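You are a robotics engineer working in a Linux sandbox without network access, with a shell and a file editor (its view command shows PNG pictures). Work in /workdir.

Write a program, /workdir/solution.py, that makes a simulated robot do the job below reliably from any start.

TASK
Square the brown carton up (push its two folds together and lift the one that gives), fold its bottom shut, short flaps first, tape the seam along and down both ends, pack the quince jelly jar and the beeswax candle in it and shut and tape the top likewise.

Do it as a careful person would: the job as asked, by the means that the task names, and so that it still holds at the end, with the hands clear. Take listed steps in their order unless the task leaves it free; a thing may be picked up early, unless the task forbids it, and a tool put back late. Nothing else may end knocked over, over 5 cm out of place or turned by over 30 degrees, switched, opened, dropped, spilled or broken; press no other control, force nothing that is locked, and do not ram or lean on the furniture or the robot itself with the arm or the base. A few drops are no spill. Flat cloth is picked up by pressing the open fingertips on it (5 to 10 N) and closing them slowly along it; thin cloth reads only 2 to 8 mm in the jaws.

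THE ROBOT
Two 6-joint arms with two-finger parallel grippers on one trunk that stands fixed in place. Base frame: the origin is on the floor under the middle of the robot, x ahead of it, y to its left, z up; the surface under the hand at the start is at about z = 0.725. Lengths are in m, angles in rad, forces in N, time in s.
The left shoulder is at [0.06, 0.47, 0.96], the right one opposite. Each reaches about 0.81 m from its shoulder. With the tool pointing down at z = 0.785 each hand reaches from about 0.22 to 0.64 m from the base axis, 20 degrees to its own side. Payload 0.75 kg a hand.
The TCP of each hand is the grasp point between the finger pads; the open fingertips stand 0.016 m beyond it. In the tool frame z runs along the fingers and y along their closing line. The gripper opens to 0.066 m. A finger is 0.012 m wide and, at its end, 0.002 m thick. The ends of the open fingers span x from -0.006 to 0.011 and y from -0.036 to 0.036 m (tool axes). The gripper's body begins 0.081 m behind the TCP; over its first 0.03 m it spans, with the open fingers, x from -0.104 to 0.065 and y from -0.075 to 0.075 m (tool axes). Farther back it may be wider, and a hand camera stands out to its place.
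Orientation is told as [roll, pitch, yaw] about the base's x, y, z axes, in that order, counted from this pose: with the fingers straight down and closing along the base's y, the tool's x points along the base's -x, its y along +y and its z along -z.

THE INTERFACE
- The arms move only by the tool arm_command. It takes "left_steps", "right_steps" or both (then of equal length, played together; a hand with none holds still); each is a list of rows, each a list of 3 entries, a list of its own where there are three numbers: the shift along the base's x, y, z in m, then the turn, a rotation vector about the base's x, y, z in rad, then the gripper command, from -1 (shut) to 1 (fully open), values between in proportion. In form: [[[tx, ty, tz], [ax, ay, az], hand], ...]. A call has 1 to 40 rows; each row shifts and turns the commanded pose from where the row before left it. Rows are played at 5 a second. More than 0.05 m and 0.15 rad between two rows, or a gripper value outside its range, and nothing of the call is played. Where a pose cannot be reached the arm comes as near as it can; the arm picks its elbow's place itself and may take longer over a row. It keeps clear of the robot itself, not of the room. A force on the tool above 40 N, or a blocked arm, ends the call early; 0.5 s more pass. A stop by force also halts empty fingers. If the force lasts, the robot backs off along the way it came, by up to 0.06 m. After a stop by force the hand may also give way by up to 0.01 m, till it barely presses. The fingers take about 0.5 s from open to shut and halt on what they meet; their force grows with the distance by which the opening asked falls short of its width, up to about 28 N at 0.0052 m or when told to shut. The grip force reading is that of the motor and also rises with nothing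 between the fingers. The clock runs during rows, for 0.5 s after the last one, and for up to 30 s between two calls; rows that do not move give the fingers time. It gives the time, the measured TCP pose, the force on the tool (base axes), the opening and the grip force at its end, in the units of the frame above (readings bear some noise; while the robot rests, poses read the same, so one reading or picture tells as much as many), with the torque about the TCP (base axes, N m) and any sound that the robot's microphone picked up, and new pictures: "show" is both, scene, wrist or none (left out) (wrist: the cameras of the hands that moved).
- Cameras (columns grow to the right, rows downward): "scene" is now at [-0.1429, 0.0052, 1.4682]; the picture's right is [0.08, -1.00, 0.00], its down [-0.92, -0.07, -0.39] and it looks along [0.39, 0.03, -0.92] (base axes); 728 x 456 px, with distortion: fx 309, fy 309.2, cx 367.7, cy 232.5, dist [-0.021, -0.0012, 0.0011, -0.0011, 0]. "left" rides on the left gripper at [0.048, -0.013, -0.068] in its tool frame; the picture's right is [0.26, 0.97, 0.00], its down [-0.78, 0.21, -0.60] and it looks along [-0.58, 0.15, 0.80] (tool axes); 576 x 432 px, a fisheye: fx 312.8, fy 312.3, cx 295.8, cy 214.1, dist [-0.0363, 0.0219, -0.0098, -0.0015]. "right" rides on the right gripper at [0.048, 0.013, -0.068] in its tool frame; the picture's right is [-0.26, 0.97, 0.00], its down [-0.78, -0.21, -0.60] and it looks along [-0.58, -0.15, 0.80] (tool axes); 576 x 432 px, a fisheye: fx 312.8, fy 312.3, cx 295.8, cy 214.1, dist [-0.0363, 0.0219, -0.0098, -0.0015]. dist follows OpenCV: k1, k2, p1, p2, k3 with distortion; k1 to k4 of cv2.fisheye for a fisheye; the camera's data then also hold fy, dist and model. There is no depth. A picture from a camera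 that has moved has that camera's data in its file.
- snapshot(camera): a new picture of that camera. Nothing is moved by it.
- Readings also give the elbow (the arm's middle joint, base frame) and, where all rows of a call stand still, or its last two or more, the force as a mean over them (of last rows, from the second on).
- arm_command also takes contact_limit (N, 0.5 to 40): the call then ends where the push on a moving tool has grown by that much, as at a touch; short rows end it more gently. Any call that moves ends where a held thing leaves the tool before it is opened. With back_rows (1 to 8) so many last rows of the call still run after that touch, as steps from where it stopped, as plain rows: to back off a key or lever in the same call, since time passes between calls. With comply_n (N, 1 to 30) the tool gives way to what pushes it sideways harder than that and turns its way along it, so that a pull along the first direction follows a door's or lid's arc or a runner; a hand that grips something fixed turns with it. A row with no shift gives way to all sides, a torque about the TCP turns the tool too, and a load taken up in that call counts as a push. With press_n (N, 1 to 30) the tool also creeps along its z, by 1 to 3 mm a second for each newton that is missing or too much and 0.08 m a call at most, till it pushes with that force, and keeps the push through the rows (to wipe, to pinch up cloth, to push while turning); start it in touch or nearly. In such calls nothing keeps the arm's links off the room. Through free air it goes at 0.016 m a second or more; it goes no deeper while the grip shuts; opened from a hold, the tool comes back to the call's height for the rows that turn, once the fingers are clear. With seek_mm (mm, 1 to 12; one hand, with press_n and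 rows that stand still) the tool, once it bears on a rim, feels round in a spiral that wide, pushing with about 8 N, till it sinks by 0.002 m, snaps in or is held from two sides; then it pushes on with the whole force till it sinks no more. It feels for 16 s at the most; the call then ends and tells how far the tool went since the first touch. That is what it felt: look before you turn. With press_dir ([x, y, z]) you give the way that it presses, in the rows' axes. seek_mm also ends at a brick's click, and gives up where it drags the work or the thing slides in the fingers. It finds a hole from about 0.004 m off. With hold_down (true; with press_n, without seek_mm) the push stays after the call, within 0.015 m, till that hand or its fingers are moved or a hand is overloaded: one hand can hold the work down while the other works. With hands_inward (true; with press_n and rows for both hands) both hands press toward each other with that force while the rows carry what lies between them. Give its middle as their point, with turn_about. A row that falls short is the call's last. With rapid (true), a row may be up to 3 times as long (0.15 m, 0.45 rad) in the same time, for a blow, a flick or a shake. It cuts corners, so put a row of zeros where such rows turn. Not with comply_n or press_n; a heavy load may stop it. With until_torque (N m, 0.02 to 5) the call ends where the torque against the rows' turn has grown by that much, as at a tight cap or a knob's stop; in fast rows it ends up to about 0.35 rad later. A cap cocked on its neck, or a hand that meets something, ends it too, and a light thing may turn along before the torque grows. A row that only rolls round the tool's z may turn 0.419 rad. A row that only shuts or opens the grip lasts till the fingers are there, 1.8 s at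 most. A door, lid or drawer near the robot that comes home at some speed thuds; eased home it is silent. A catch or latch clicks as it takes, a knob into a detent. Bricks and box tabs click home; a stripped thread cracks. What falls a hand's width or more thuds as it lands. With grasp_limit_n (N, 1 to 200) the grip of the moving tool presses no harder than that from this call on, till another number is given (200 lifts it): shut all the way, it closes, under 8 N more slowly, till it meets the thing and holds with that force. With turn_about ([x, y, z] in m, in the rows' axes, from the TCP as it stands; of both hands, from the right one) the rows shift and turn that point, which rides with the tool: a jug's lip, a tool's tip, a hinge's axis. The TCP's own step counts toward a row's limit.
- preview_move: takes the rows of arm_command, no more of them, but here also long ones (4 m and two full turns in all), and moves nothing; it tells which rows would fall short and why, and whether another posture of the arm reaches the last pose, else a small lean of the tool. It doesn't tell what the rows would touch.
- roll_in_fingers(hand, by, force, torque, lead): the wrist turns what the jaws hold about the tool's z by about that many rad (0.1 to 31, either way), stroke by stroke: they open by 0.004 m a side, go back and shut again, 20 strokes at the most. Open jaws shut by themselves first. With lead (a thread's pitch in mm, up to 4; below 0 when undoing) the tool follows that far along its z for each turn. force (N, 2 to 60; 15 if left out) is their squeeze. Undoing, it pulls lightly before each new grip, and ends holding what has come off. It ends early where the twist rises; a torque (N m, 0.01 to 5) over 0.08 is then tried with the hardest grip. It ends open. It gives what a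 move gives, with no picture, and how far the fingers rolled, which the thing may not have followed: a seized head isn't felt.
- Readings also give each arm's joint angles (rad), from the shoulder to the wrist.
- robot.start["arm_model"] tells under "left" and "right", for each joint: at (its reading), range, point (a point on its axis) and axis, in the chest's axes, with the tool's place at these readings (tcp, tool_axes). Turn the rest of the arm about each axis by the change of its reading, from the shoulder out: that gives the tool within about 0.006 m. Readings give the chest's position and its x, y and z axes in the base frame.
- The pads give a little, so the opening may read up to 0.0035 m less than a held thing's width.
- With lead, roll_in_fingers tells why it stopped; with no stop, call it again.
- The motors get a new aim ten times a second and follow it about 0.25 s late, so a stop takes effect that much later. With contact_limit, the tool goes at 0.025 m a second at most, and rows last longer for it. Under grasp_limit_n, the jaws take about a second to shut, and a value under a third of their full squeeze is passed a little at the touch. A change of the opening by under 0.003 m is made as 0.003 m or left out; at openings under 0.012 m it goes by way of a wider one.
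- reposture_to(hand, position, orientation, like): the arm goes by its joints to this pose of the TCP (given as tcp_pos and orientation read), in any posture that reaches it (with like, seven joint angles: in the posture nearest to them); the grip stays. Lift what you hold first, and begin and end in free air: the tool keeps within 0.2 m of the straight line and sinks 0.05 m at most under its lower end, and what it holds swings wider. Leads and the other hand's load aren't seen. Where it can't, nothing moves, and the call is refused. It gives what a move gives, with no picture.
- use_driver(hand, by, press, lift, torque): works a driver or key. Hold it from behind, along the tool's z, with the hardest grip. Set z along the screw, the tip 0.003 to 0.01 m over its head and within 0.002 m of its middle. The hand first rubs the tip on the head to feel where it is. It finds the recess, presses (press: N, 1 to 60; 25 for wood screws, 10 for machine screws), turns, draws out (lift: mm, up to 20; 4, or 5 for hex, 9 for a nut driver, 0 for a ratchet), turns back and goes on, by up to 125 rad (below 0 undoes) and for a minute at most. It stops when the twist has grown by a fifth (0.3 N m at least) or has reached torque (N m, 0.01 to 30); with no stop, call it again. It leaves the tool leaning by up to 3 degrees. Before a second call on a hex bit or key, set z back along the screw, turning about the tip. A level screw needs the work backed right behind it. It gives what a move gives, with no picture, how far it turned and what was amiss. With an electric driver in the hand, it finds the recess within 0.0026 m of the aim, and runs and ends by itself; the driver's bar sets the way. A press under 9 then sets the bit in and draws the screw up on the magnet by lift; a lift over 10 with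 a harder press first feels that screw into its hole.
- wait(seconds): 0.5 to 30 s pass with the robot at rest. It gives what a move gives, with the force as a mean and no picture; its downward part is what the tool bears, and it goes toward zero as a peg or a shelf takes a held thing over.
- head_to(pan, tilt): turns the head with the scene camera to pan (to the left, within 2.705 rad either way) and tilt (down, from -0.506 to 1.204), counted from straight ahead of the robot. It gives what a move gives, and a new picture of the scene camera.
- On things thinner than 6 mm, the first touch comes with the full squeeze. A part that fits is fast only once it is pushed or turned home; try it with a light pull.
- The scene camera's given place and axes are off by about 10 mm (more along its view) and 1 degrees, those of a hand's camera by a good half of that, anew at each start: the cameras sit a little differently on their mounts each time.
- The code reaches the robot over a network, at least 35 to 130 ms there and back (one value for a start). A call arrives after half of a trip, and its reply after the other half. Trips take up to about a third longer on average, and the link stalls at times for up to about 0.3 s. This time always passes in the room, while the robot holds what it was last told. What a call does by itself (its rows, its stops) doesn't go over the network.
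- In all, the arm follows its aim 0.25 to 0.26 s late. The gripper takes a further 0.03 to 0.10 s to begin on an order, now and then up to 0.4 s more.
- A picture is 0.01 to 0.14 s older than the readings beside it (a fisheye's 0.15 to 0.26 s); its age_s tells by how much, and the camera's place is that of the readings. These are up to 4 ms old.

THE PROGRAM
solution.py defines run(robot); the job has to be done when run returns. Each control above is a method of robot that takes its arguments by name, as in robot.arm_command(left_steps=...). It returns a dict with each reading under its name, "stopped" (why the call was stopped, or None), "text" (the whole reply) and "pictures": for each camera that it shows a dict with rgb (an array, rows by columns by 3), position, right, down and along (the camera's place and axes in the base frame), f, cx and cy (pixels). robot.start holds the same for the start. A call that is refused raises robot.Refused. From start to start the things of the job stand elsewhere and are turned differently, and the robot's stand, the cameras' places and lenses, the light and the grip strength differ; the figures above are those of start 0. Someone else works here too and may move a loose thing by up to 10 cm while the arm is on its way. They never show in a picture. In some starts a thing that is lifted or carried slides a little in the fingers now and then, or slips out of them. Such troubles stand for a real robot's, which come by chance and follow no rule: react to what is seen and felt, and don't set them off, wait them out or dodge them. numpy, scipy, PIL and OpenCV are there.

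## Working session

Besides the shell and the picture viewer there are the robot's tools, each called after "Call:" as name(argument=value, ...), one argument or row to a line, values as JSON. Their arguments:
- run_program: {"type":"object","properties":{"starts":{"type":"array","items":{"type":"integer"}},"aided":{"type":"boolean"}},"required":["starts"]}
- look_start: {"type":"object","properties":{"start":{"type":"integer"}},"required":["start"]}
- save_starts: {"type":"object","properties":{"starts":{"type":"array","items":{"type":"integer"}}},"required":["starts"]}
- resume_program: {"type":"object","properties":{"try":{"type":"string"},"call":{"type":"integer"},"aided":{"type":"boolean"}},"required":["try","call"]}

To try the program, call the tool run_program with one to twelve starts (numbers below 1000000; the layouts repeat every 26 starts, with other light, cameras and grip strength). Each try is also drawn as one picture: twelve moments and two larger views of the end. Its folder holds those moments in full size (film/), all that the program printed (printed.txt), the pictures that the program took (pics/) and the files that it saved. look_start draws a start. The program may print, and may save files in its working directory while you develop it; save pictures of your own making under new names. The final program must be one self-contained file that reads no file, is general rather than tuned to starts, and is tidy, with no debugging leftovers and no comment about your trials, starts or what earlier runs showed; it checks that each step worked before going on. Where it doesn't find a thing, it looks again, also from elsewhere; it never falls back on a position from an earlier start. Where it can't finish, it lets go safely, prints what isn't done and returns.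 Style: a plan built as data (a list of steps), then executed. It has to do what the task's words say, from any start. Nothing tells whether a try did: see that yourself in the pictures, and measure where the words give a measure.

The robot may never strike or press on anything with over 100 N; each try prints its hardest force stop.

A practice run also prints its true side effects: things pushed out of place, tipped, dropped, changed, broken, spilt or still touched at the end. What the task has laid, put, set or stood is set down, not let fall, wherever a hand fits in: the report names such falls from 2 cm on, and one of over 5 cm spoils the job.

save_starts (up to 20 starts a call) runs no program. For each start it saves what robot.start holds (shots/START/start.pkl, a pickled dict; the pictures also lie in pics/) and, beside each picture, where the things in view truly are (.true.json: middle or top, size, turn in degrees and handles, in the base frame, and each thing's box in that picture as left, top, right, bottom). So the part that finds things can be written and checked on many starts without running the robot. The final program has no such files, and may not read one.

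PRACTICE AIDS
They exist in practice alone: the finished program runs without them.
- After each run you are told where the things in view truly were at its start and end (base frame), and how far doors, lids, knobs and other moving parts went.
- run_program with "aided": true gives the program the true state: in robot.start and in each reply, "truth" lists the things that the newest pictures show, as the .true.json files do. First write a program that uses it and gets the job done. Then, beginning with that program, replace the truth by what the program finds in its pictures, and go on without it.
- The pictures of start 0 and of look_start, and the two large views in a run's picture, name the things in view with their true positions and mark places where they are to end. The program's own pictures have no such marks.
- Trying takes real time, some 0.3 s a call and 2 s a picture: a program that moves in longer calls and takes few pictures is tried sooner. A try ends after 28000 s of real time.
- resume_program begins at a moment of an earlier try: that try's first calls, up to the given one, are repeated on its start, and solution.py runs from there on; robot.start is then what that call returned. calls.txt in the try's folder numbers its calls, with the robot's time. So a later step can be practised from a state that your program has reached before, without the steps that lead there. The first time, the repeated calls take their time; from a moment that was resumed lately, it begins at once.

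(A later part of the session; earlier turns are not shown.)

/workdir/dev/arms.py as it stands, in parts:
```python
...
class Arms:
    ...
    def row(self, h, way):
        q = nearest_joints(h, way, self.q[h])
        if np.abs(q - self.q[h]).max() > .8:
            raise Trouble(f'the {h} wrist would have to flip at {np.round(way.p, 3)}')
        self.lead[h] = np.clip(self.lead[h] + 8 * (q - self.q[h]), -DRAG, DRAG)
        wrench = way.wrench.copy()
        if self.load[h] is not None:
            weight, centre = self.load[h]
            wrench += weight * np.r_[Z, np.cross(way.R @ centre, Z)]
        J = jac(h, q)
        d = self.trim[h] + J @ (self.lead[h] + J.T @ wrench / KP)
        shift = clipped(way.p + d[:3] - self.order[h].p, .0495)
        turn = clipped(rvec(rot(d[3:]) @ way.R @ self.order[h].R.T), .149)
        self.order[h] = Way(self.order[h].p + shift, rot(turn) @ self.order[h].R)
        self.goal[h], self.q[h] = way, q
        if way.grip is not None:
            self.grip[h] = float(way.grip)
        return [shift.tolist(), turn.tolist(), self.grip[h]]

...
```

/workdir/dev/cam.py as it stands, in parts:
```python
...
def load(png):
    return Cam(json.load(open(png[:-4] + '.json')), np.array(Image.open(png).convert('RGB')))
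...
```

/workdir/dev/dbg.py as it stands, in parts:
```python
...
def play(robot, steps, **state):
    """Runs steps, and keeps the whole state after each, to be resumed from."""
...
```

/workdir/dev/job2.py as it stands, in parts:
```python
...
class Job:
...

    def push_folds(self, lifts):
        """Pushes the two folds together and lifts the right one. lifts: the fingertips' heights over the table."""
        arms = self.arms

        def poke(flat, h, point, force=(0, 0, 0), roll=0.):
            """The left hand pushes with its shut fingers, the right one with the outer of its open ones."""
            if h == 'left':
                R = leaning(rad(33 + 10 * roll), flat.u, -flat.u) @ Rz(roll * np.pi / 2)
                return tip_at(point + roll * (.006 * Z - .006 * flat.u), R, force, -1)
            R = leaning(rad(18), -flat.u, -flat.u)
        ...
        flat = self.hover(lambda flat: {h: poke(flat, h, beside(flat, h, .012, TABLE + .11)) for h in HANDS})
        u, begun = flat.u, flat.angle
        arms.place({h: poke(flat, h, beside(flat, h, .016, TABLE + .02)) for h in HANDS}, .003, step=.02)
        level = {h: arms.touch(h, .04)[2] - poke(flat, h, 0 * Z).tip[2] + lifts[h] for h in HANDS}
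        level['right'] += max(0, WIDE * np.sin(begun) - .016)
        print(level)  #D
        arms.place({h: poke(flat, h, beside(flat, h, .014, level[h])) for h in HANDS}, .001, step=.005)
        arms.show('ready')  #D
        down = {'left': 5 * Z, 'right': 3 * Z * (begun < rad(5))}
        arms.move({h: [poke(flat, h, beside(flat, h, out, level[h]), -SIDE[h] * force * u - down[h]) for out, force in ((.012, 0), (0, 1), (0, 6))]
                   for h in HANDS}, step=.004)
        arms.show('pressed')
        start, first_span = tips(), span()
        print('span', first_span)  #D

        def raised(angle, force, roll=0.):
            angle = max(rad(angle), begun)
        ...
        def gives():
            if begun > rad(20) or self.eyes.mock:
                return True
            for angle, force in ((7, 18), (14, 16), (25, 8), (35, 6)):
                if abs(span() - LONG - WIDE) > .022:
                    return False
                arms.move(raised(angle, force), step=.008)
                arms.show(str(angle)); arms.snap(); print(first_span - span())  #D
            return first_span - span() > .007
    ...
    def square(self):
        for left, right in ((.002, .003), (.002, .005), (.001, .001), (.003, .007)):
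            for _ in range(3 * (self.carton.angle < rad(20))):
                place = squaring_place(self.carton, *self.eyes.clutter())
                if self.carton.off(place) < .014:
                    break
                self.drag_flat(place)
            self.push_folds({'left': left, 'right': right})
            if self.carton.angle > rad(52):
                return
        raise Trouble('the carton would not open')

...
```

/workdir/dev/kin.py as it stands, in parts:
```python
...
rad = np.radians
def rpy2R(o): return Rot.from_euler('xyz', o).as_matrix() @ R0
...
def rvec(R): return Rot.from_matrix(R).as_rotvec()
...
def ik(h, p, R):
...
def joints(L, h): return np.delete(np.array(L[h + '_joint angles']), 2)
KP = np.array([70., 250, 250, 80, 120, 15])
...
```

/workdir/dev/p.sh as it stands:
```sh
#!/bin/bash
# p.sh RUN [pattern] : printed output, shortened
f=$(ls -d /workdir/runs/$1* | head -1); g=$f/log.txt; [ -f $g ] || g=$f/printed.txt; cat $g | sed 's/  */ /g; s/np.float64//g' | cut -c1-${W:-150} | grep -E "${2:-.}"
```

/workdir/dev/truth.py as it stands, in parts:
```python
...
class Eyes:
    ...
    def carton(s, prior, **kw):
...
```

```bash
cd /workdir/dev; python3 - <<'E'
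import json
for s in (0,4,15):
    d=json.load(open(f'../shots/{s}/pics/000_scene.true.json')) if True else None
    d = d if isinstance(d,list) else d.get('things',d)
    for t in d:
        if 'carton' in t['name'] and 'leaflet' not in t['name']: print({k:v for k,v in t.items() if k!='box'})
    print()
    break
E
ls ../runs/075_start15; ls ../runs/075_start15/pics | head -30
```

```text
{'name': 'brown carton', 'centre': [0.354, 0.005, 0.727], 'size': [0.2, 0.101, 0.004], 'yaw': -75.0, 'tilt': 0, 'foot_top_z': [0.725, 0.728]}
{'name': 'brown carton inside', 'top': [0.311, -0.007, 0.793], 'size': [0.188, 0.118], 'yaw': -75.0}
{'name': 'brown carton left bottom flap', 'centre': [0.268, 0.018, 0.733], 'handles': [[0.249, -0.008, 0.734]], 'moves': 'turns', 'axis': [0.25, -0.97, 0.03], 'pivot': [0.3, 0.027, 0.733], 'now': 0.0, 'shut_open': [90.0, 0.0]}
{'name': 'brown carton front bottom flap', 'centre': [0.273, -0.017, 0.727], 'handles': [[0.241, 0.008, 0.727]], 'moves': 'turns', 'axis': [-0.25, 0.97, 0.0], 'pivot': [0.305, -0.008, 0.727], 'now': 0.0, 'shut_open': [90.0, 0.0]}
{'name': 'brown carton left wall', 'centre': [0.345, 0.039, 0.733], 'moves': 'turns', 'axis': [-0.97, -0.25, 0.0], 'pivot': [0.362, -0.024, 0.733], 'now': 2.0, 'shut_open': [90.0, 0.0]}
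{'name': 'brown carton back bottom flap', 'centre': [0.306, -0.142, 0.735], 'handles': [[0.29, -0.18, 0.735]], 'moves': 'turns', 'axis': [0.25, -0.97, 0.0], 'pivot': [0.338, -0.134, 0.735], 'now': 0.0, 'shut_open': [90.0, 0.0]}
{'name': 'brown carton left top flap', 'centre': [0.423, 0.059, 0.733], 'handles': [[0.447, 0.065, 0.733]], 'moves': 'turns', 'axis': [-0.25, 0.97, -0.03], 'pivot': [0.391, 0.05, 0.733], 'now': 0.0, 'shut_open': [90.0, 0.0]}
{'name': 'brown carton back wall', 'centre': [0.387, -0.121, 0.735], 'moves': 'turns', 'axis': [-0.97, -0.25, 0.0], 'pivot': [0.412, -0.218, 0.733], 'now': 178.0, 'shut_open': [90.0, 0.0]}
{'name': 'brown carton front top flap', 'centre': [0.435, 0.026, 0.727], 'handles': [[0.459, 0.032, 0.727]], 'moves': 'turns', 'axis': [0.25, -0.97, 0.0], 'pivot': [0.403, 0.017, 0.727], 'now': 0.0, 'shut_open': [90.0, 0.0]}
{'name': 'brown carton back top flap', 'centre': [0.468, -0.1, 0.735], 'handles': [[0.492, -0.094, 0.735]], 'moves': 'turns', 'axis': [-0.25, 0.97, 0.0], 'pivot': [0.436, -0.108, 0.735], 'now': 0.0, 'shut_open': [90.0, 0.0]}

calls.txt
film
film.png
log.pkl
log.txt
pics
printed.txt
solution.py
states.pkl
000_left.json
000_left.png
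000_right.json
000_right.png
000_scene.json
000_scene.png
004_scene.json
004_scene.png
005_scene.json
005_scene.png
006_scene.json
006_scene.png
007_scene.json
007_scene.png
008_scene.json
008_scene.png
010_scene.json
010_scene.png
012_scene.json
012_scene.png
022_scene.json
022_scene.png
023_scene.json
023_scene.png
025_scene.json
025_scene.png
040_scene.json
040_scene.png
042_scene.json
042_scene.png
```

```bash
cd /workdir/dev; python3 - <<'E'
import pickle, numpy as np
for r in ('075_start2','075_start9','075_start4'):
    L=pickle.load(open(f'../runs/{r}/log.pkl','rb'))
    n,kw,rep=L[-1]
    print(r, n, np.round([k[0]+k[1] for k in kw['left_steps']],4).tolist(), np.round([k[0] for k in kw['right_steps']],4).tolist())
    print(rep['text'][:700] if r=='075_start2' else rep['stopped'])
    print({k:rep[k] for k in ('left_tcp_pos','left_ft_force','right_tcp_pos','right_ft_force')})
    p=L[-3][2]; print({k:p.get(k) for k in ('left_tcp_pos','left_ft_force','left_ft_torque','left_joint angles')})
E
cat ../runs/075_start2/printed.txt | tail -5; tail -3 ../runs/075_start2/calls.txt
```

```text
075_start2 arm_command [[0.0016, 0.0026, -0.0005, 0.0014, 0.0002, 0.0051], [0.0016, 0.0026, -0.0005, 0.0014, 0.0002, 0.0051]] [[0.0023, -0.0002, 0.008], [0.0007, -0.0012, 0.0068]]
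clock: 49.9
left_tcp_pos: [0.4505, 0.1541, 0.7339]
left_orientation: [-0.574, 0.0, -0.037]
left_ft_force: [-2.0, 1.2, 4.0]
left_ft_torque: [-0.02, -0.04, 0.06]
left_opening: 0.0
left_grasp_force: 25.1
left_joint angles: [0.485, 0.778, 0.0, 1.667, 0.939, 0.653, -0.309]
left_elbow: [0.2839, 0.3519, 1.1322]
right_tcp_pos: [0.4375, -0.1575, 0.7596]
right_orientation: [0.298, 0.002, -0.014]
right_ft_force: [0.3, 0.2, 0.0]
right_ft_torque: [-0.02, 0.06, 0.06]
right_opening: 0.0661
right_grasp_force: 0.1
right_joint angles: [0.592, 0.682, 0.0, 1.641, 0.394, 0.686, 0.316]
right_elbow: [0.2549, -0.3391, 1.1549]
left joints allow a turn about the tool's z of: [2.618, -3.316]
right joints allow a turn 
{'left_tcp_pos': [0.4505, 0.1541, 0.7339], 'left_ft_force': [-2.0, 1.2, 4.0], 'right_tcp_pos': [0.4375, -0.1575, 0.7596], 'right_ft_force': [0.3, 0.2, 0.0]}
{'left_tcp_pos': [0.45, 0.1536, 0.7337], 'left_ft_force': [-2.4, 17.7, 5.9], 'left_ft_torque': [0.16, -0.08, 0.0], 'left_joint angles': [0.485, 0.78, 0.0, 1.665, 0.939, 0.653, -0.312]}
075_start9 arm_command [[0.0016, 0.0026, -0.0005, 0.0014, 0.0004, 0.005], [0.0016, 0.0026, -0.0005, 0.0014, 0.0004, 0.005]] [[0.0007, -0.0014, 0.0068], [0.0007, -0.0014, 0.0068]]
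stopped in row 1 (left hand): the force on the tool passed its limit at 40 N (the readings are from after the stop); the commanded pose is now the measured one
{'left_tcp_pos': [0.453, 0.1345, 0.7342], 'left_ft_force': [-2.3, 1.5, 5.7], 'right_tcp_pos': [0.4581, -0.175, 0.763], 'right_ft_force': [1.5, -0.6, -0.6]}
{'left_tcp_pos': [0.4539, 0.1338, 0.7345], 'left_ft_force': [-3.5, 20.0, 8.4], 'left_ft_torque': [0.15, -0.03, -0.15], 'left_joint angles': [0.525, 0.799, 0.0, 1.613, 0.909, 0.635, -0.218]}
075_start4 arm_command [[0.0023, 0.0037, -0.0002, 0.0014, -0.0008, 0.0068], [0.0023, 0.0037, -0.0002, 0.0014, -0.0008, 0.0068]] [[0.0047, 0.0036, 0.0106], [0.0002, -0.0008, 0.0064]]
stopped in row 1 (left hand): the arm was blocked; the commanded pose is now the measured one
{'left_tcp_pos': [0.5101, 0.168, 0.7366], 'left_ft_force': [-3.4, 1.7, 0.0], 'right_tcp_pos': [0.4076, -0.1253, 0.7546], 'right_ft_force': [0.6, 1.1, -0.8]}
{'left_tcp_pos': [0.5093, 0.1673, 0.7352], 'left_ft_force': [2.4, 16.1, 0.4], 'left_ft_torque': [0.14, -0.07, -0.08], 'left_joint angles': [0.393, 0.974, 0.0, 1.225, 0.686, 1.023, -0.332]}
EXC Trouble('stopped in row 2 (left hand): the force on the tool passed its limit at 40 N (the readings are from after the stop); the commanded pose is now the 
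34 49.0 s arm_command
35 49.0 s snapshot
36 49.9 s arm_command
```

```bash
cd /workdir/dev; python3 - <<'E'
import pickle, numpy as np
from kin import *
np.set_printoptions(precision=3,suppress=True)
for r in ('075_start2','075_start9','075_start4','075_start15','074_start7','074_start12','074_start4'):
    L=pickle.load(open(f'../runs/{r}/log.pkl','rb')); S=pickle.load(open(f'../runs/{r}/states.pkl','rb'))
    out=[]
    for n,kw,rep in L:
        if n=='arm_command' and np.linalg.norm(rep['left_ft_force'])>15:
            t=round(rep['clock'],1); o=S[t]['order']['left']
            d=o[1]-rep['left_tcp_pos']; a=rvec(o[2]@rpy2R(rep['left_orientation']).T)
            out.append('%.0fmm %.2frad F%.0f'%(np.linalg.norm(d)*1e3,np.linalg.norm(a),np.linalg.norm(rep['left_ft_force'])))
    print(r,out[:8])
L=pickle.load(open(f'../runs/075_start2/log.pkl','rb')); print(L[-1][2]['text'][700:])
E
```

```text
075_start2 ['51mm 0.09rad F19']
075_start9 ['52mm 0.07rad F22']
075_start4 ['77mm 0.11rad F16']
075_start15 ['53mm 0.09rad F23', '47mm 0.09rad F18', '55mm 0.09rad F23', '49mm 0.08rad F18', '27mm 0.04rad F17', '54mm 0.09rad F21', '48mm 0.07rad F20', '25mm 0.04rad F15']
074_start7 ['63mm 0.09rad F20', '56mm 0.07rad F19', '65mm 0.09rad F23', '58mm 0.07rad F18', '47mm 0.07rad F24']
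074_start12 ['55mm 0.08rad F19', '50mm 0.07rad F21', '54mm 0.08rad F18', '48mm 0.07rad F16']
074_start4 ['73mm 0.10rad F20', '65mm 0.09rad F17', '38mm 0.09rad F17', '50mm 0.12rad F24', '63mm 0.15rad F29']
about the tool's z of: [2.618, -3.316]
chest position: [-0.0001, -0.0, 0.96]
chest axes: [[1.0, 0.0, 0.0001], [0.0, 1.0, 0.0], [-0.0001, 0.0, 1.0]]
head pan, tilt: [0.0, 0.951]
stops so far: 1, the hardest at 40 N
stopped in row 2 (left hand): the force on the tool passed its limit at 40 N (the readings are from after the stop); the commanded pose is now the measured one
```

```bash
cd /workdir/dev; python3 - <<'E'
s=open('job2.py').read()
s=s.replace('''    def push_folds(self, lifts):
        """Pushes the two folds together and lifts the right one. lifts: the fingertips' heights over the table."""''','''    def push_folds(self, lifts, hardest):
        """Pushes the two folds together and lifts the right one. lifts: the fingertips' heights over the table;
        it opens best where they meet the folds between the two layers."""''')
s=s.replace("down = {'left': 5 * Z, 'right': 3 * Z * (begun < rad(5))}","down = {'left': .7 * Z, 'right': 0 * Z}")
s=s.replace("for angle, force in ((7, 18), (14, 16), (25, 8), (35, 6)):","for angle, force in ((7, 18), (14, hardest), (17, 14), (25, 8), (35, 6)):")
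s=s.replace("for left, right in ((.002, .003), (.002, .005), (.001, .001), (.003, .007)):","for left, right, force in ((.002, .0075, 23), (.001, .0065, 27), (.0015, .009, 27), (.003, .0075, 27), (.001, .005, 27)):")
s=s.replace("self.push_folds({'left': left, 'right': right})","self.push_folds({'left': left, 'right': right}, force)\n            print('>> try', left, right, np.degrees(self.carton.angle).round())  #D")
open('job2.py','w').write(s)
E
cat > r1.py <<'E'
def run(robot):
    play(robot, ['begin', 'square', ('stand', 'inverted'), 'fold_short'])
E
./mk.sh model.py truth.py job1.py job2.py job3.py job4.py job5.py r1.py; NEAR=.012 python3 mock.py ../shots/4 | tail -3
```

```text
carried r t 102.9 [ 38.  50.  50.   7.  84. -17.] p [ 0.48  -0.111  0.861] e [-1. -2. -7.] [-0.  1.  0.] F [0.5, -0.6, -0.7] op 0.0
   TRUE wall 2 b[0 ? 0 0] t[0 ? 0 0] ton [0.389, 0.033, 0.727] y-124.0 t0
   ## near rest:510 {'left-travel': 0.008}
```

Call:
run_program(
  starts=[4,15,9,2],
  aided=true,
)

```text
start 4: the program ran to its end; ended at 85 s after 63 calls; force stops 0; side effects: gift carton is still touched; gift carton right is still touched; gift carton back is still touched; picture: runs/076_start4/film.png
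truly, at the start (base frame, m): brown carton middle [0.389, 0.033, 0.727], turned -124.0 degrees; quince jelly jar middle [0.434, 0.303, 0.763], turned -93.0 degrees; brown carton inside top [0.352, 0.058, 0.793], turned -124.0 degrees; beeswax candle middle [0.344, 0.308, 0.76], turned -3.0 degrees; brown carton back wall middle [0.315, -0.074, 0.735], turned to 178.0 degrees (shut 90.0, open 0.0); brown carton left wall middle [0.409, 0.062, 0.733], turned to 2.0 degrees (shut 90.0, open 0.0); brown carton back bottom flap middle [0.246, -0.027, 0.735], turned to 0.0 degrees (shut 90.0, open 0.0); brown carton back top flap middle [0.384, -0.122, 0.735], turned to 0.0 degrees (shut 90.0, open 0.0); brown carton front bottom flap middle [0.32, 0.08, 0.727], turned to 0.0 degrees (shut 90.0, open 0.0); brown carton front top flap middle [0.458, -0.015, 0.727], turned to 0.0 degrees (shut 90.0, open 0.0); brown carton left bottom flap middle [0.343, 0.107, 0.733], turned to 0.0 degrees (shut 90.0, open 0.0); brown carton left top flap middle [0.474, 0.017, 0.733], turned to 0.0 degrees (shut 90.0, open 0.0); gift tray middle [0.389, 0.306, 0.732], turned -93.0 degrees; green tape gun middle [0.381, -0.32, 0.754], turned 25.0 degrees; carton leaflet middle [0.741, -0.002, 0.858], turned -86.0 degrees
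truly, at the end (base frame, m): brown carton middle [0.484, 0.073, 0.727], turned -105.0 degrees; quince jelly jar middle [0.434, 0.306, 0.763], turned -93.0 degrees; brown carton inside top [0.441, 0.085, 0.794], turned -105.0 degrees; beeswax candle middle [0.344, 0.311, 0.76], turned -3.0 degrees; brown carton left wall middle [0.494, 0.108, 0.737], turned to 5.5 degrees (shut 90.0, open 0.0); brown carton back wall middle [0.45, -0.051, 0.743], turned to 174.5 degrees (shut 90.0, open 0.0); brown carton right bottom flap middle [0.364, -0.065, 0.733], turned to -0.1 degrees (shut 90.0, open 0.0); brown carton left top flap middle [0.571, 0.086, 0.737], turned to 0.0 degrees (shut 90.0, open 0.0); brown carton back bottom flap middle [0.369, -0.029, 0.743], turned to 0.1 degrees (shut 90.0, open 0.0); brown carton back top flap middle [0.531, -0.074, 0.743], turned to 0.0 degrees (shut 90.0, open 0.0); brown carton left bottom flap middle [0.417, 0.129, 0.737], turned to 0.0 degrees (shut 90.0, open 0.0); brown carton front top flap middle [0.565, 0.051, 0.727], turned to 0.0 degrees (shut 90.0, open 0.0); brown carton front bottom flap middle [0.404, 0.095, 0.727], turned to 0.0 degrees (shut 90.0, open 0.0); gift tray middle [0.389, 0.309, 0.732], turned -93.0 degrees; green tape gun middle [0.381, -0.32, 0.754], turned 25.0 degrees; carton leaflet middle [0.741, -0.002, 0.858], turned -86.0 degrees
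truly, parts that move: brown carton back wall turns from 90 (shut) to 0 (open) degrees: 178 at the start, 174.5 to 178 on the way, 174.5 at the end; brown carton left wall turns from 90 (shut) to 0 (open) degrees: 2 at the start, 2 to 5.5 on the way, 5.5 at the end; brown carton back bottom flap turns from 90 (shut) to 0 (open) degrees: 0 at the start, 0 to 0.1 on the way, 0.1 at the end; brown carton back top flap turns from 90 (shut) to 0 (open) degrees: 0 at the start, 0 to 0 on the way, 0 at the end; brown carton front bottom flap turns from 90 (shut) to 0 (open) degrees: 0 at the start, 0 to 0.1 on the way, 0 at the end; brown carton front top flap turns from 90 (shut) to 0 (open) degrees: 0 at the start, 0 to 0 on the way, 0 at the end; brown carton left bottom flap turns from 90 (shut) to 0 (open) degrees: 0 at the start, 0 to 0 on the way, 0 at the end; brown carton left top flap turns from 90 (shut) to 0 (open) degrees: 0 at the start, 0 to 0 on the way, 0 at the end
>> try 0.002 0.0075 2.0
EXC Trouble('stopped in row 3 (left hand): the arm was blocked (hand on something outside); the commanded pose is now the measured one') at play:307 square:618

start 15: the program ran to its end; ended at 151 s after 96 calls; force stops 0; side effects: none; picture: runs/076_start15/film.png
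truly, at the start (base frame, m): brown carton middle [0.408, 0.034, 0.727], turned -114.0 degrees; quince jelly jar middle [0.443, 0.326, 0.763], turned -83.0 degrees; brown carton inside top [0.367, 0.052, 0.793], turned -114.0 degrees; beeswax candle middle [0.354, 0.314, 0.76], turned 7.0 degrees; gift tray middle [0.399, 0.32, 0.732], turned -83.0 degrees; brown carton left bottom flap middle [0.349, 0.099, 0.733], turned to 0.0 degrees (shut 90.0, open 0.0); brown carton back bottom flap middle [0.278, -0.051, 0.735], turned to 0.0 degrees (shut 90.0, open 0.0); brown carton back wall middle [0.355, -0.085, 0.735], turned to 178.0 degrees (shut 90.0, open 0.0); brown carton front bottom flap middle [0.331, 0.068, 0.727], turned to 0.0 degrees (shut 90.0, open 0.0); brown carton left wall middle [0.422, 0.066, 0.733], turned to 2.0 degrees (shut 90.0, open 0.0); brown carton back top flap middle [0.432, -0.119, 0.735], turned to 0.0 degrees (shut 90.0, open 0.0); brown carton left top flap middle [0.495, 0.033, 0.733], turned to 0.0 degrees (shut 90.0, open 0.0); brown carton front top flap middle [0.484, 0.0, 0.727], turned to 0.0 degrees (shut 90.0, open 0.0)
truly, at the end (base frame, m): brown carton middle [0.353, -0.105, 0.841], turned -36.0 degrees; quince jelly jar middle [0.443, 0.326, 0.763], turned -83.0 degrees; brown carton inside top [0.392, -0.051, 0.886], turned -36.0 degrees; beeswax candle middle [0.354, 0.314, 0.76], turned 7.0 degrees; green tape gun middle [0.352, -0.321, 0.754], turned -24.0 degrees; gift tray middle [0.399, 0.32, 0.732], turned -83.0 degrees; brown carton front bottom flap middle [0.352, -0.105, 0.925], turned to -1.5 degrees (shut 90.0, open 0.0); brown carton right bottom flap middle [0.455, -0.095, 0.872], turned to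 120.2 degrees (shut 90.0, open 0.0); brown carton right wall middle [0.478, -0.113, 0.841], turned to 86.6 degrees (shut 90.0, open 0.0); brown carton front top flap middle [0.353, -0.105, 0.758], turned to -0.7 degrees (shut 90.0, open 0.0); brown carton right top flap middle [0.477, -0.113, 0.762], turned to -0.0 degrees (shut 90.0, open 0.0); brown carton left bottom flap middle [0.335, -0.011, 0.872], turned to 120.2 degrees (shut 90.0, open 0.0); brown carton back bottom flap middle [0.438, -0.001, 0.925], turned to -1.4 degrees (shut 90.0, open 0.0); brown carton left wall middle [0.313, 0.007, 0.841], turned to 86.6 degrees (shut 90.0, open 0.0); brown carton back wall middle [0.437, -0.001, 0.841], turned to 93.4 degrees (shut 90.0, open 0.0)
truly, parts that move: brown carton left bottom flap turns from 90 (shut) to 0 (open) degrees: 0 at the start, 0 to 172 on the way, 120.2 at the end; brown carton back bottom flap turns from 90 (shut) to 0 (open) degrees: 0 at the start, -1.4 to 0 on the way, -1.4 at the end; brown carton back wall turns from 90 (shut) to 0 (open) degrees: 178 at the start, 55.4 to 178 on the way, 93.4 at the end; brown carton front bottom flap turns from 90 (shut) to 0 (open) degrees: 0 at the start, -1.5 to 1.6 on the way, -1.5 at the end; brown carton left wall turns from 90 (shut) to 0 (open) degrees: 2 at the start, 2 to 124.6 on the way, 86.6 at the end; brown carton back top flap turns from 90 (shut) to 0 (open) degrees: 0 at the start, 0 to 2.6 on the way, 1.3 at the end; brown carton left top flap turns from 90 (shut) to 0 (open) degrees: 0 at the start, 0 to 0 on the way, 0 at the end; brown carton front top flap turns from 90 (shut) to 0 (open) degrees: 0 at the start, -1.6 to 2.5 on the way, -0.7 at the end
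>> try 0.002 0.0075 71.0

start 9: the program ran to its end; ended at 58 s after 43 calls; force stops 0; side effects: gift carton is still touched; gift carton back is still touched; picture: runs/076_start9/film.png
truly, at the start (base frame, m): brown carton middle [0.401, 0.061, 0.727], turned -56.0 degrees; quince jelly jar middle [0.434, 0.303, 0.763], turned -82.0 degrees; brown carton inside top [0.364, 0.037, 0.793], turned -56.0 degrees; beeswax candle middle [0.345, 0.29, 0.76], turned 8.0 degrees; gift tray middle [0.389, 0.296, 0.732], turned -82.0 degrees; brown carton front bottom flap middle [0.331, 0.015, 0.727], turned to 0.0 degrees (shut 90.0, open 0.0); brown carton left bottom flap middle [0.315, 0.046, 0.733], turned to 0.0 degrees (shut 90.0, open 0.0); brown carton back bottom flap middle [0.403, -0.093, 0.735], turned to 0.0 degrees (shut 90.0, open 0.0); brown carton left wall middle [0.381, 0.091, 0.733], turned to 2.0 degrees (shut 90.0, open 0.0); brown carton back wall middle [0.473, -0.047, 0.735], turned to 178.0 degrees (shut 90.0, open 0.0); brown carton left top flap middle [0.448, 0.135, 0.733], turned to 0.0 degrees (shut 90.0, open 0.0); brown carton front top flap middle [0.47, 0.108, 0.727], turned to 0.0 degrees (shut 90.0, open 0.0); brown carton back top flap middle [0.543, 0.0, 0.735], turned to 0.0 degrees (shut 90.0, open 0.0); green tape gun middle [0.384, -0.358, 0.754], turned -14.0 degrees
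truly, at the end (base frame, m): brown carton middle [0.457, 0.022, 0.732], turned -88.0 degrees; quince jelly jar middle [0.434, 0.303, 0.763], turned -82.0 degrees; brown carton inside top [0.412, 0.024, 0.798], turned -88.0 degrees; beeswax candle middle [0.345, 0.29, 0.76], turned 8.0 degrees; brown carton left wall middle [0.455, 0.058, 0.739], turned to 4.8 degrees (shut 90.0, open 0.0); brown carton back wall middle [0.46, -0.107, 0.753], turned to 175.2 degrees (shut 90.0, open 0.0); brown carton right bottom flap middle [0.381, -0.145, 0.745], turned to 0.1 degrees (shut 90.0, open 0.0); brown carton left top flap middle [0.535, 0.06, 0.74], turned to -0.0 degrees (shut 90.0, open 0.0); brown carton left bottom flap middle [0.376, 0.055, 0.739], turned to 0.0 degrees (shut 90.0, open 0.0); brown carton back bottom flap middle [0.376, -0.109, 0.752], turned to 0.0 degrees (shut 90.0, open 0.0); brown carton back top flap middle [0.544, -0.104, 0.753], turned to -0.0 degrees (shut 90.0, open 0.0); brown carton front top flap middle [0.54, 0.024, 0.732], turned to 0.2 degrees (shut 90.0, open 0.0); brown carton front bottom flap middle [0.373, 0.02, 0.732], turned to 0.6 degrees (shut 90.0, open 0.0); gift tray middle [0.389, 0.296, 0.732], turned -82.0 degrees; green tape gun middle [0.384, -0.358, 0.754], turned -14.0 degrees; carton leaflet middle [0.767, 0.092, 0.858], turned -77.0 degrees
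truly, parts that move: brown carton front bottom flap turns from 90 (shut) to 0 (open) degrees: 0 at the start, 0 to 0.6 on the way, 0.6 at the end; brown carton left bottom flap turns from 90 (shut) to 0 (open) degrees: 0 at the start, 0 to 0 on the way, 0 at the end; brown carton back bottom flap turns from 90 (shut) to 0 (open) degrees: 0 at the start, 0 to 0 on the way, 0 at the end; brown carton left wall turns from 90 (shut) to 0 (open) degrees: 2 at the start, 2 to 11.9 on the way, 4.8 at the end; brown carton back wall turns from 90 (shut) to 0 (open) degrees: 178 at the start, 168.1 to 178 on the way, 175.2 at the end; brown carton left top flap turns from 90 (shut) to 0 (open) degrees: 0 at the start, 0 to 0 on the way, -0 at the end; brown carton front top flap turns from 90 (shut) to 0 (open) degrees: 0 at the start, 0 to 0.2 on the way, 0.2 at the end; brown carton back top flap turns from 90 (shut) to 0 (open) degrees: 0 at the start, 0 to 0 on the way, -0 at the end
EXC Trouble('stopped in row 1 (right hand): the arm was blocked; the commanded pose is now the measured one') at play:307 square:618 push_folds:596 gives:593 mo

start 2: the program ran to its end; ended at 48 s after 35 calls; force stops 0; side effects: gift carton is still touched; picture: runs/076_start2/film.png
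truly, at the start (base frame, m): brown carton middle [0.407, 0.024, 0.727], turned -120.0 degrees; quince jelly jar middle [0.427, 0.318, 0.763], turned -79.0 degrees; brown carton inside top [0.368, 0.046, 0.793], turned -120.0 degrees; beeswax candle middle [0.339, 0.301, 0.76], turned 11.0 degrees; gift tray middle [0.383, 0.31, 0.732], turned -79.0 degrees; brown carton back bottom flap middle [0.27, -0.047, 0.735], turned to 0.0 degrees (shut 90.0, open 0.0); brown carton back wall middle [0.343, -0.089, 0.735], turned to 178.0 degrees (shut 90.0, open 0.0); brown carton front bottom flap middle [0.334, 0.066, 0.727], turned to 0.0 degrees (shut 90.0, open 0.0); brown carton left bottom flap middle [0.355, 0.094, 0.733], turned to 0.0 degrees (shut 90.0, open 0.0); brown carton left wall middle [0.425, 0.055, 0.733], turned to 2.0 degrees (shut 90.0, open 0.0); brown carton back top flap middle [0.416, -0.13, 0.735], turned to 0.0 degrees (shut 90.0, open 0.0); brown carton front top flap middle [0.48, -0.017, 0.727], turned to 0.0 degrees (shut 90.0, open 0.0); brown carton left top flap middle [0.494, 0.015, 0.733], turned to 0.0 degrees (shut 90.0, open 0.0)
truly, at the end (base frame, m): brown carton middle [0.452, 0.046, 0.727], turned -90.0 degrees; quince jelly jar middle [0.427, 0.318, 0.763], turned -79.0 degrees; brown carton inside top [0.407, 0.047, 0.794], turned -90.0 degrees; beeswax candle middle [0.339, 0.301, 0.76], turned 11.0 degrees; brown carton left wall middle [0.452, 0.081, 0.733], turned to 2.0 degrees (shut 90.0, open 0.0); brown carton back wall middle [0.451, -0.084, 0.735], turned to 178.0 degrees (shut 90.0, open 0.0); brown carton left top flap middle [0.532, 0.081, 0.733], turned to 0.0 degrees (shut 90.0, open 0.0); brown carton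 left bottom flap middle [0.372, 0.082, 0.733], turned to 0.0 degrees (shut 90.0, open 0.0); brown carton back bottom flap middle [0.367, -0.083, 0.735], turned to 0.0 degrees (shut 90.0, open 0.0); brown carton back top flap middle [0.535, -0.084, 0.735], turned to 0.0 degrees (shut 90.0, open 0.0); brown carton front top flap middle [0.536, 0.046, 0.727], turned to 0.1 degrees (shut 90.0, open 0.0); brown carton front bottom flap middle [0.368, 0.047, 0.727], turned to 0.2 degrees (shut 90.0, open 0.0); gift tray middle [0.383, 0.31, 0.732], turned -79.0 degrees; green tape gun middle [0.349, -0.37, 0.754], turned -12.0 degrees; carton leaflet middle [0.775, 0.006, 0.858], turned -111.0 degrees
truly, parts that move: brown carton back bottom flap turns from 90 (shut) to 0 (open) degrees: 0 at the start, 0 to 0 on the way, 0 at the end; brown carton back wall turns from 90 (shut) to 0 (open) degrees: 178 at the start, 167.7 to 178 on the way, 178 at the end; brown carton front bottom flap turns from 90 (shut) to 0 (open) degrees: 0 at the start, 0 to 0.2 on the way, 0.2 at the end; brown carton left bottom flap turns from 90 (shut) to 0 (open) degrees: 0 at the start, 0 to 0 on the way, 0 at the end; brown carton left wall turns from 90 (shut) to 0 (open) degrees: 2 at the start, 2 to 12.3 on the way, 2 at the end; brown carton back top flap turns from 90 (shut) to 0 (open) degrees: 0 at the start, 0 to 0 on the way, 0 at the end; brown carton front top flap turns from 90 (shut) to 0 (open) degrees: 0 at the start, 0 to 0.1 on the way, 0.1 at the end; brown carton left top flap turns from 90 (shut) to 0 (open) degrees: 0 at the start, 0 to 0 on the way, 0 at the end
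EXC Trouble('stopped in row 1 (left hand): the arm was blocked (hand on something outside); the commanded pose is now the measured one') at play:307 square:618
```

```bash
cd /workdir/dev; for s in 4 9 2 15; do echo "== $s"; W=130 ./p.sh 076_start$s | sed '/STEP stand/q' | grep -E "pressed|^[0-9]+ [lr]|TRUE|EXC|'left" | sed 's/b\[.*ton//; s/ op .*//' | tail -n +5 | tail -$([ $s = 15 ] && echo 26 || echo 11) | head -14; done; python3 - <<'E'
import pickle, numpy as np
from kin import *
np.set_printoptions(precision=3,suppress=True)
for r in ('076_start2','076_start9','076_start4','076_start15','075_start2','075_start9'):
    L=pickle.load(open(f'../runs/{r}/log.pkl','rb')); S=pickle.load(open(f'../runs/{r}/states.pkl','rb'))
    for h in ('left','right'):
      out=[]
      for n,kw,rep in L:
        if n=='arm_command' and np.linalg.norm(rep[h+'_ft_force'])>14:
            t=round(rep['clock'],1); o=S[t]['order'][h]
            q=joints(rep,h); qq=min(ik(h,o[1],o[2]) or [q*0],key=lambda x:np.abs(x-q).sum())
            out.append('%.0fmm %s F%.0f'%(np.linalg.norm(o[1]-rep[h+'_tcp_pos'])*1e3,np.round(qq-q,2),np.linalg.norm(rep[h+'_ft_force'])))
      print(r,h,out[:3])
E
```

```text
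== 4
 TRUE wall 2  [0.479, 0.093, 0.727] y-109.0 t0
 TRUE wall 2  [0.479, 0.093, 0.727] y-109.0 t0
 TRUE wall 2  [0.475, 0.073, 0.727] y-104.0 t0
 TRUE wall 2  [0.475, 0.073, 0.727] y-104.0 t0
{'left': (0.7205167648935384), 'right': (0.7326298703586555)}
pressed l t 82.5 p [0.506 0.179 0.734] e [4. 1. 0.] [ 0. -0. 0.] F [1.1, 7.9, 1.2]
pressed r t 82.5 p [ 0.427 -0.123 0.759] e [3. 0. 1.] [-0. -0. 0.] F [-3.9, -9.6, 3.0]
7 l t 83.9 p [0.511 0.178 0.734] e [ 5. -1. 0.] [ 0. -1. -1.] F [0.6, 21.6, 4.1]
7 r t 83.9 p [ 0.429 -0.122 0.762] e [ 1. 0. -7.] [-1. 0. 0.] F [-6.0, -20.7, -1.9]
 TRUE wall 4  [0.481, 0.073, 0.727] y-105.0 t0
EXC Trouble('stopped in row 3 (left hand): the arm was blocked (hand on something outside); the commanded pose is now the measured
== 9
 TRUE wall 2  [0.451, 0.022, 0.727] y-90.0 t0
{'left': (0.7223695084715851), 'right': (0.7346299082901122)}
pressed l t 54.5 p [0.453 0.13 0.734] e [ 1. -0. -1.] [ 0. -0. -0.] F [-2.3, 7.6, 2.1]
pressed r t 54.5 p [ 0.452 -0.18 0.761] e [3. 1. 1.] [-0. -1. 0.] F [-2.7, -9.1, 1.2]
7 l t 56.3 p [0.456 0.13 0.734] e [ 3. -1. -1.] [ 0. -0. -1.] F [-0.7, 19.2, 1.5]
7 r t 56.3 p [ 0.457 -0.179 0.768] e [ 5. 0. -3.] [-1. -0. 0.] F [-1.3, -18.7, -1.0]
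 TRUE wall 5  [0.456, 0.022, 0.727] y-90.0 t0
14 l t 57.3 p [0.455 0.129 0.735] e [ 2. -2. -1.] [ 0. -1. -3.] F [-2.8, 23.5, 2.1]
14 r t 57.3 p [ 0.462 -0.177 0.784] e [ 9. -1. -3.] [-0. -1. 0.] F [0.8, -22.1, -0.4]
 TRUE wall 12  [0.456, 0.022, 0.727] y-89.0 t0
EXC Trouble('stopped in row 1 (right hand): the arm was blocked; the commanded pose is now the measured one') at play:307 square:6
== 2
{'left': (0.7222253994238307), 'right': (0.7313216565017947)}
pressed l t 44.3 p [0.453 0.152 0.734] e [ 2. 3. -2.] [ 1. -0. 0.] F [-2.4, 9.6, 2.0]
pressed r t 44.3 p [ 0.436 -0.161 0.758] e [1. 1. 1.] [-0. -0. 1.] F [-3.7, -8.5, 2.4]
7 l t 45.7 p [0.453 0.151 0.734] e [ 1. -1. -2.] [ 1. -0. -1.] F [-1.6, 20.6, 1.6]
7 r t 45.7 p [ 0.438 -0.16 0.762] e [ 1. -0. -6.] [-1. 0. 1.] F [-2.8, -19.0, -0.7]
 TRUE wall 4  [0.448, 0.045, 0.727] y-93.0 t0
14 l t 46.8 p [0.453 0.152 0.734] e [ 1. -1. -2.] [ 1. -1. -2.] F [-1.4, 25.9, 2.6]
14 r t 46.8 p [ 0.444 -0.158 0.78 ] e [ 7. -1. -4.] [-1. -1. 1.] F [-1.9, -24.0, 1.0]
 TRUE wall 12  [0.449, 0.046, 0.727] y-92.0 t0
EXC Trouble('stopped in row 1 (left hand): the arm was blocked (hand on something outside); the commanded pose is now the measured
== 15
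{'left': (0.7314167648935385), 'right': (0.7319529985857622)}
pressed l t 46.7 p [0.452 0.161 0.744] e [ 2. 3. -1.] [ 0. -0. 1.] F [-2.1, 8.4, 1.7]
pressed r t 46.7 p [ 0.441 -0.155 0.759] e [ 4. -2. 2.] [-0. -0. -0.] F [-2.6, -8.7, 0.8]
7 l t 48.1 p [0.452 0.159 0.744] e [ 1. -2. -1.] [ 0. -0. -1.] F [-1.8, 21.0, 2.1]
7 r t 48.1 p [ 0.442 -0.155 0.764] e [ 2. -0. -5.] [-1. -0. 1.] F [-0.6, -19.2, -1.8]
 TRUE wall 4  [0.448, 0.05, 0.727] y-92.0 t0
14 l t 49.3 p [0.453 0.158 0.744] e [ 1. -3. -1.] [ 0. -0. -1.] F [-4.9, 27.6, 4.6]
14 r t 49.3 p [ 0.446 -0.154 0.779] e [ 5. -2. -5.] [-1. -0. 1.] F [-1.2, -25.2, 0.7]
 TRUE wall 12  [0.449, 0.05, 0.727] y-92.0 t0
17 l t 50.6 p [0.453 0.159 0.744] e [ 1. -2. -1.] [ 0. -0. -1.] F [0.5, 15.6, 3.6]
17 r t 50.6 p [ 0.448 -0.152 0.789] e [ 7. -2. -1.] [-0. -0. 0.] F [-0.3, -14.4, -0.5]
 TRUE wall 16  [0.449, 0.05, 0.727] y-91.0 t0
25 l t 51.9 p [0.454 0.159 0.743] e [ 2. -2. -1.] [-0. -0. -1.] F [0.6, 8.1, 1.3]
25 r t 51.9 p [ 0.448 -0.149 0.803] e [ 6. -5. -4.] [-1. 0. -0.] F [1.3, -9.9, -1.0]
076_start2 left ['54mm [ 0.1   0.   -0.02  0.04  0.01 -0.  ] F21', '70mm [ 0.13  0.   -0.02  0.04  0.01  0.02] F26']
076_start2 right ['54mm [ 0.09 -0.03 -0.01  0.03 -0.01  0.02] F19', '69mm [ 0.12 -0.03 -0.01  0.05 -0.01  0.01] F24']
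076_start9 left ['55mm [ 0.1   0.   -0.01  0.03  0.01  0.01] F19', '69mm [ 0.12  0.   -0.02  0.04  0.    0.04] F24']
076_start9 right ['56mm [ 0.1  -0.03 -0.01  0.04 -0.01  0.  ] F19', '74mm [ 0.13 -0.03 -0.01  0.04  0.    0.01] F22']
076_start4 left ['74mm [ 0.13  0.01 -0.    0.03  0.01  0.01] F22']
076_start4 right ['47mm [ 0.07 -0.04 -0.02  0.02 -0.02  0.01] F22']
076_start15 left ['52mm [ 0.1   0.   -0.02  0.03  0.01 -0.  ] F21', '67mm [ 0.13  0.   -0.02  0.04  0.    0.  ] F28', '40mm [ 0.08 -0.    0.    0.03 -0.   -0.  ] F16']
076_start15 right ['55mm [ 0.09 -0.03 -0.02  0.03 -0.01  0.01] F19', '71mm [ 0.12 -0.03 -0.02  0.04 -0.01  0.01] F25', '46mm [ 0.08 -0.02 -0.    0.03 -0.01  0.01] F14']
075_start2 left ['51mm [ 0.1   0.01 -0.02  0.01  0.01  0.01] F19']
075_start2 right ['55mm [ 0.1  -0.03 -0.02  0.03 -0.01  0.01] F17']
075_start9 left ['52mm [ 0.1   0.01 -0.01  0.03 -0.   -0.  ] F22']
075_start9 right ['59mm [ 0.1  -0.03 -0.01  0.03 -0.    0.01] F19']
```

```bash
cd /workdir/dev; python3 - <<'E'
s=open('job2.py').read()
s=s.replace("def push_folds(self, lifts, hardest):","def push_folds(self, lifts):")
s=s.replace("down = {'left': .7 * Z, 'right': 0 * Z}","down = {'left': .7 * Z, 'right': 0 * Z}")
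s=s.replace("for angle, force in ((7, 18), (14, hardest), (17, 14), (25, 8), (35, 6)):","for angle, force in ((7, 18), (14, 16), (25, 8), (35, 6)):")
s=s.replace("for left, right, force in ((.002, .0075, 23), (.001, .0065, 27), (.0015, .009, 27), (.003, .0075, 27), (.001, .005, 27)):","for left, right in ((.0015, .007), (.001, .006), (.0015, .0085), (.003, .007), (.001, .005)):")
s=s.replace("self.push_folds({'left': left, 'right': right}, force)","self.push_folds({'left': left, 'right': right})")
open('job2.py','w').write(s)
s=open('arms.py').read()
s=s.replace("""        d = self.trim[h] + J @ (self.lead[h] + J.T @ wrench / KP)
""","""        give = J.T @ wrench / KP
        d = self.trim[h] + J @ (self.lead[h] + give * min(1., .105 / max(abs(give[0]), 1e-9)))
""")
open('arms.py','w').write(s)
E
./mk.sh model.py truth.py job1.py job2.py job3.py job4.py job5.py r1.py; ./p.sh 076_start4 | sed '/>> try/q' | grep -E "pressed|^[0-9]+ [lr]|TRUE|EXC|'left" | sed 's/b\[.*ton//; s/ op .*//' | tail -9
```

```text
 TRUE wall 2  [0.477, 0.075, 0.727] y-107.0 t0
 TRUE wall 2  [0.477, 0.075, 0.727] y-107.0 t0
{'left': (0.7214821746702751), 'right': (0.7326044385216601)}
pressed l t 47.8 p [0.511 0.175 0.74 ] e [ 3. -4. 5.] [-1. -0. 0.] F [-1.8, 5.4, 2.9]
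pressed r t 47.8 p [ 0.418 -0.119 0.758] e [-0. -0. -0.] [ 0. 0. -0.] F [-1.9, -6.1, 1.5]
7 l t 49.1 p [0.489 0.126 0.744] e [-22. -48. 9.] [-2. 0. -4.] F [-0.5, 3.4, 5.3]
7 r t 49.1 p [ 0.411 -0.101 0.771] e [-7. 18. 2.] [ 1. -1. 1.] F [-0.7, -4.8, -3.1]
 TRUE wall 2  [0.479, 0.091, 0.73] y-109.0 t2
 TRUE wall 2  [0.479, 0.093, 0.727] y-109.0 t0
```

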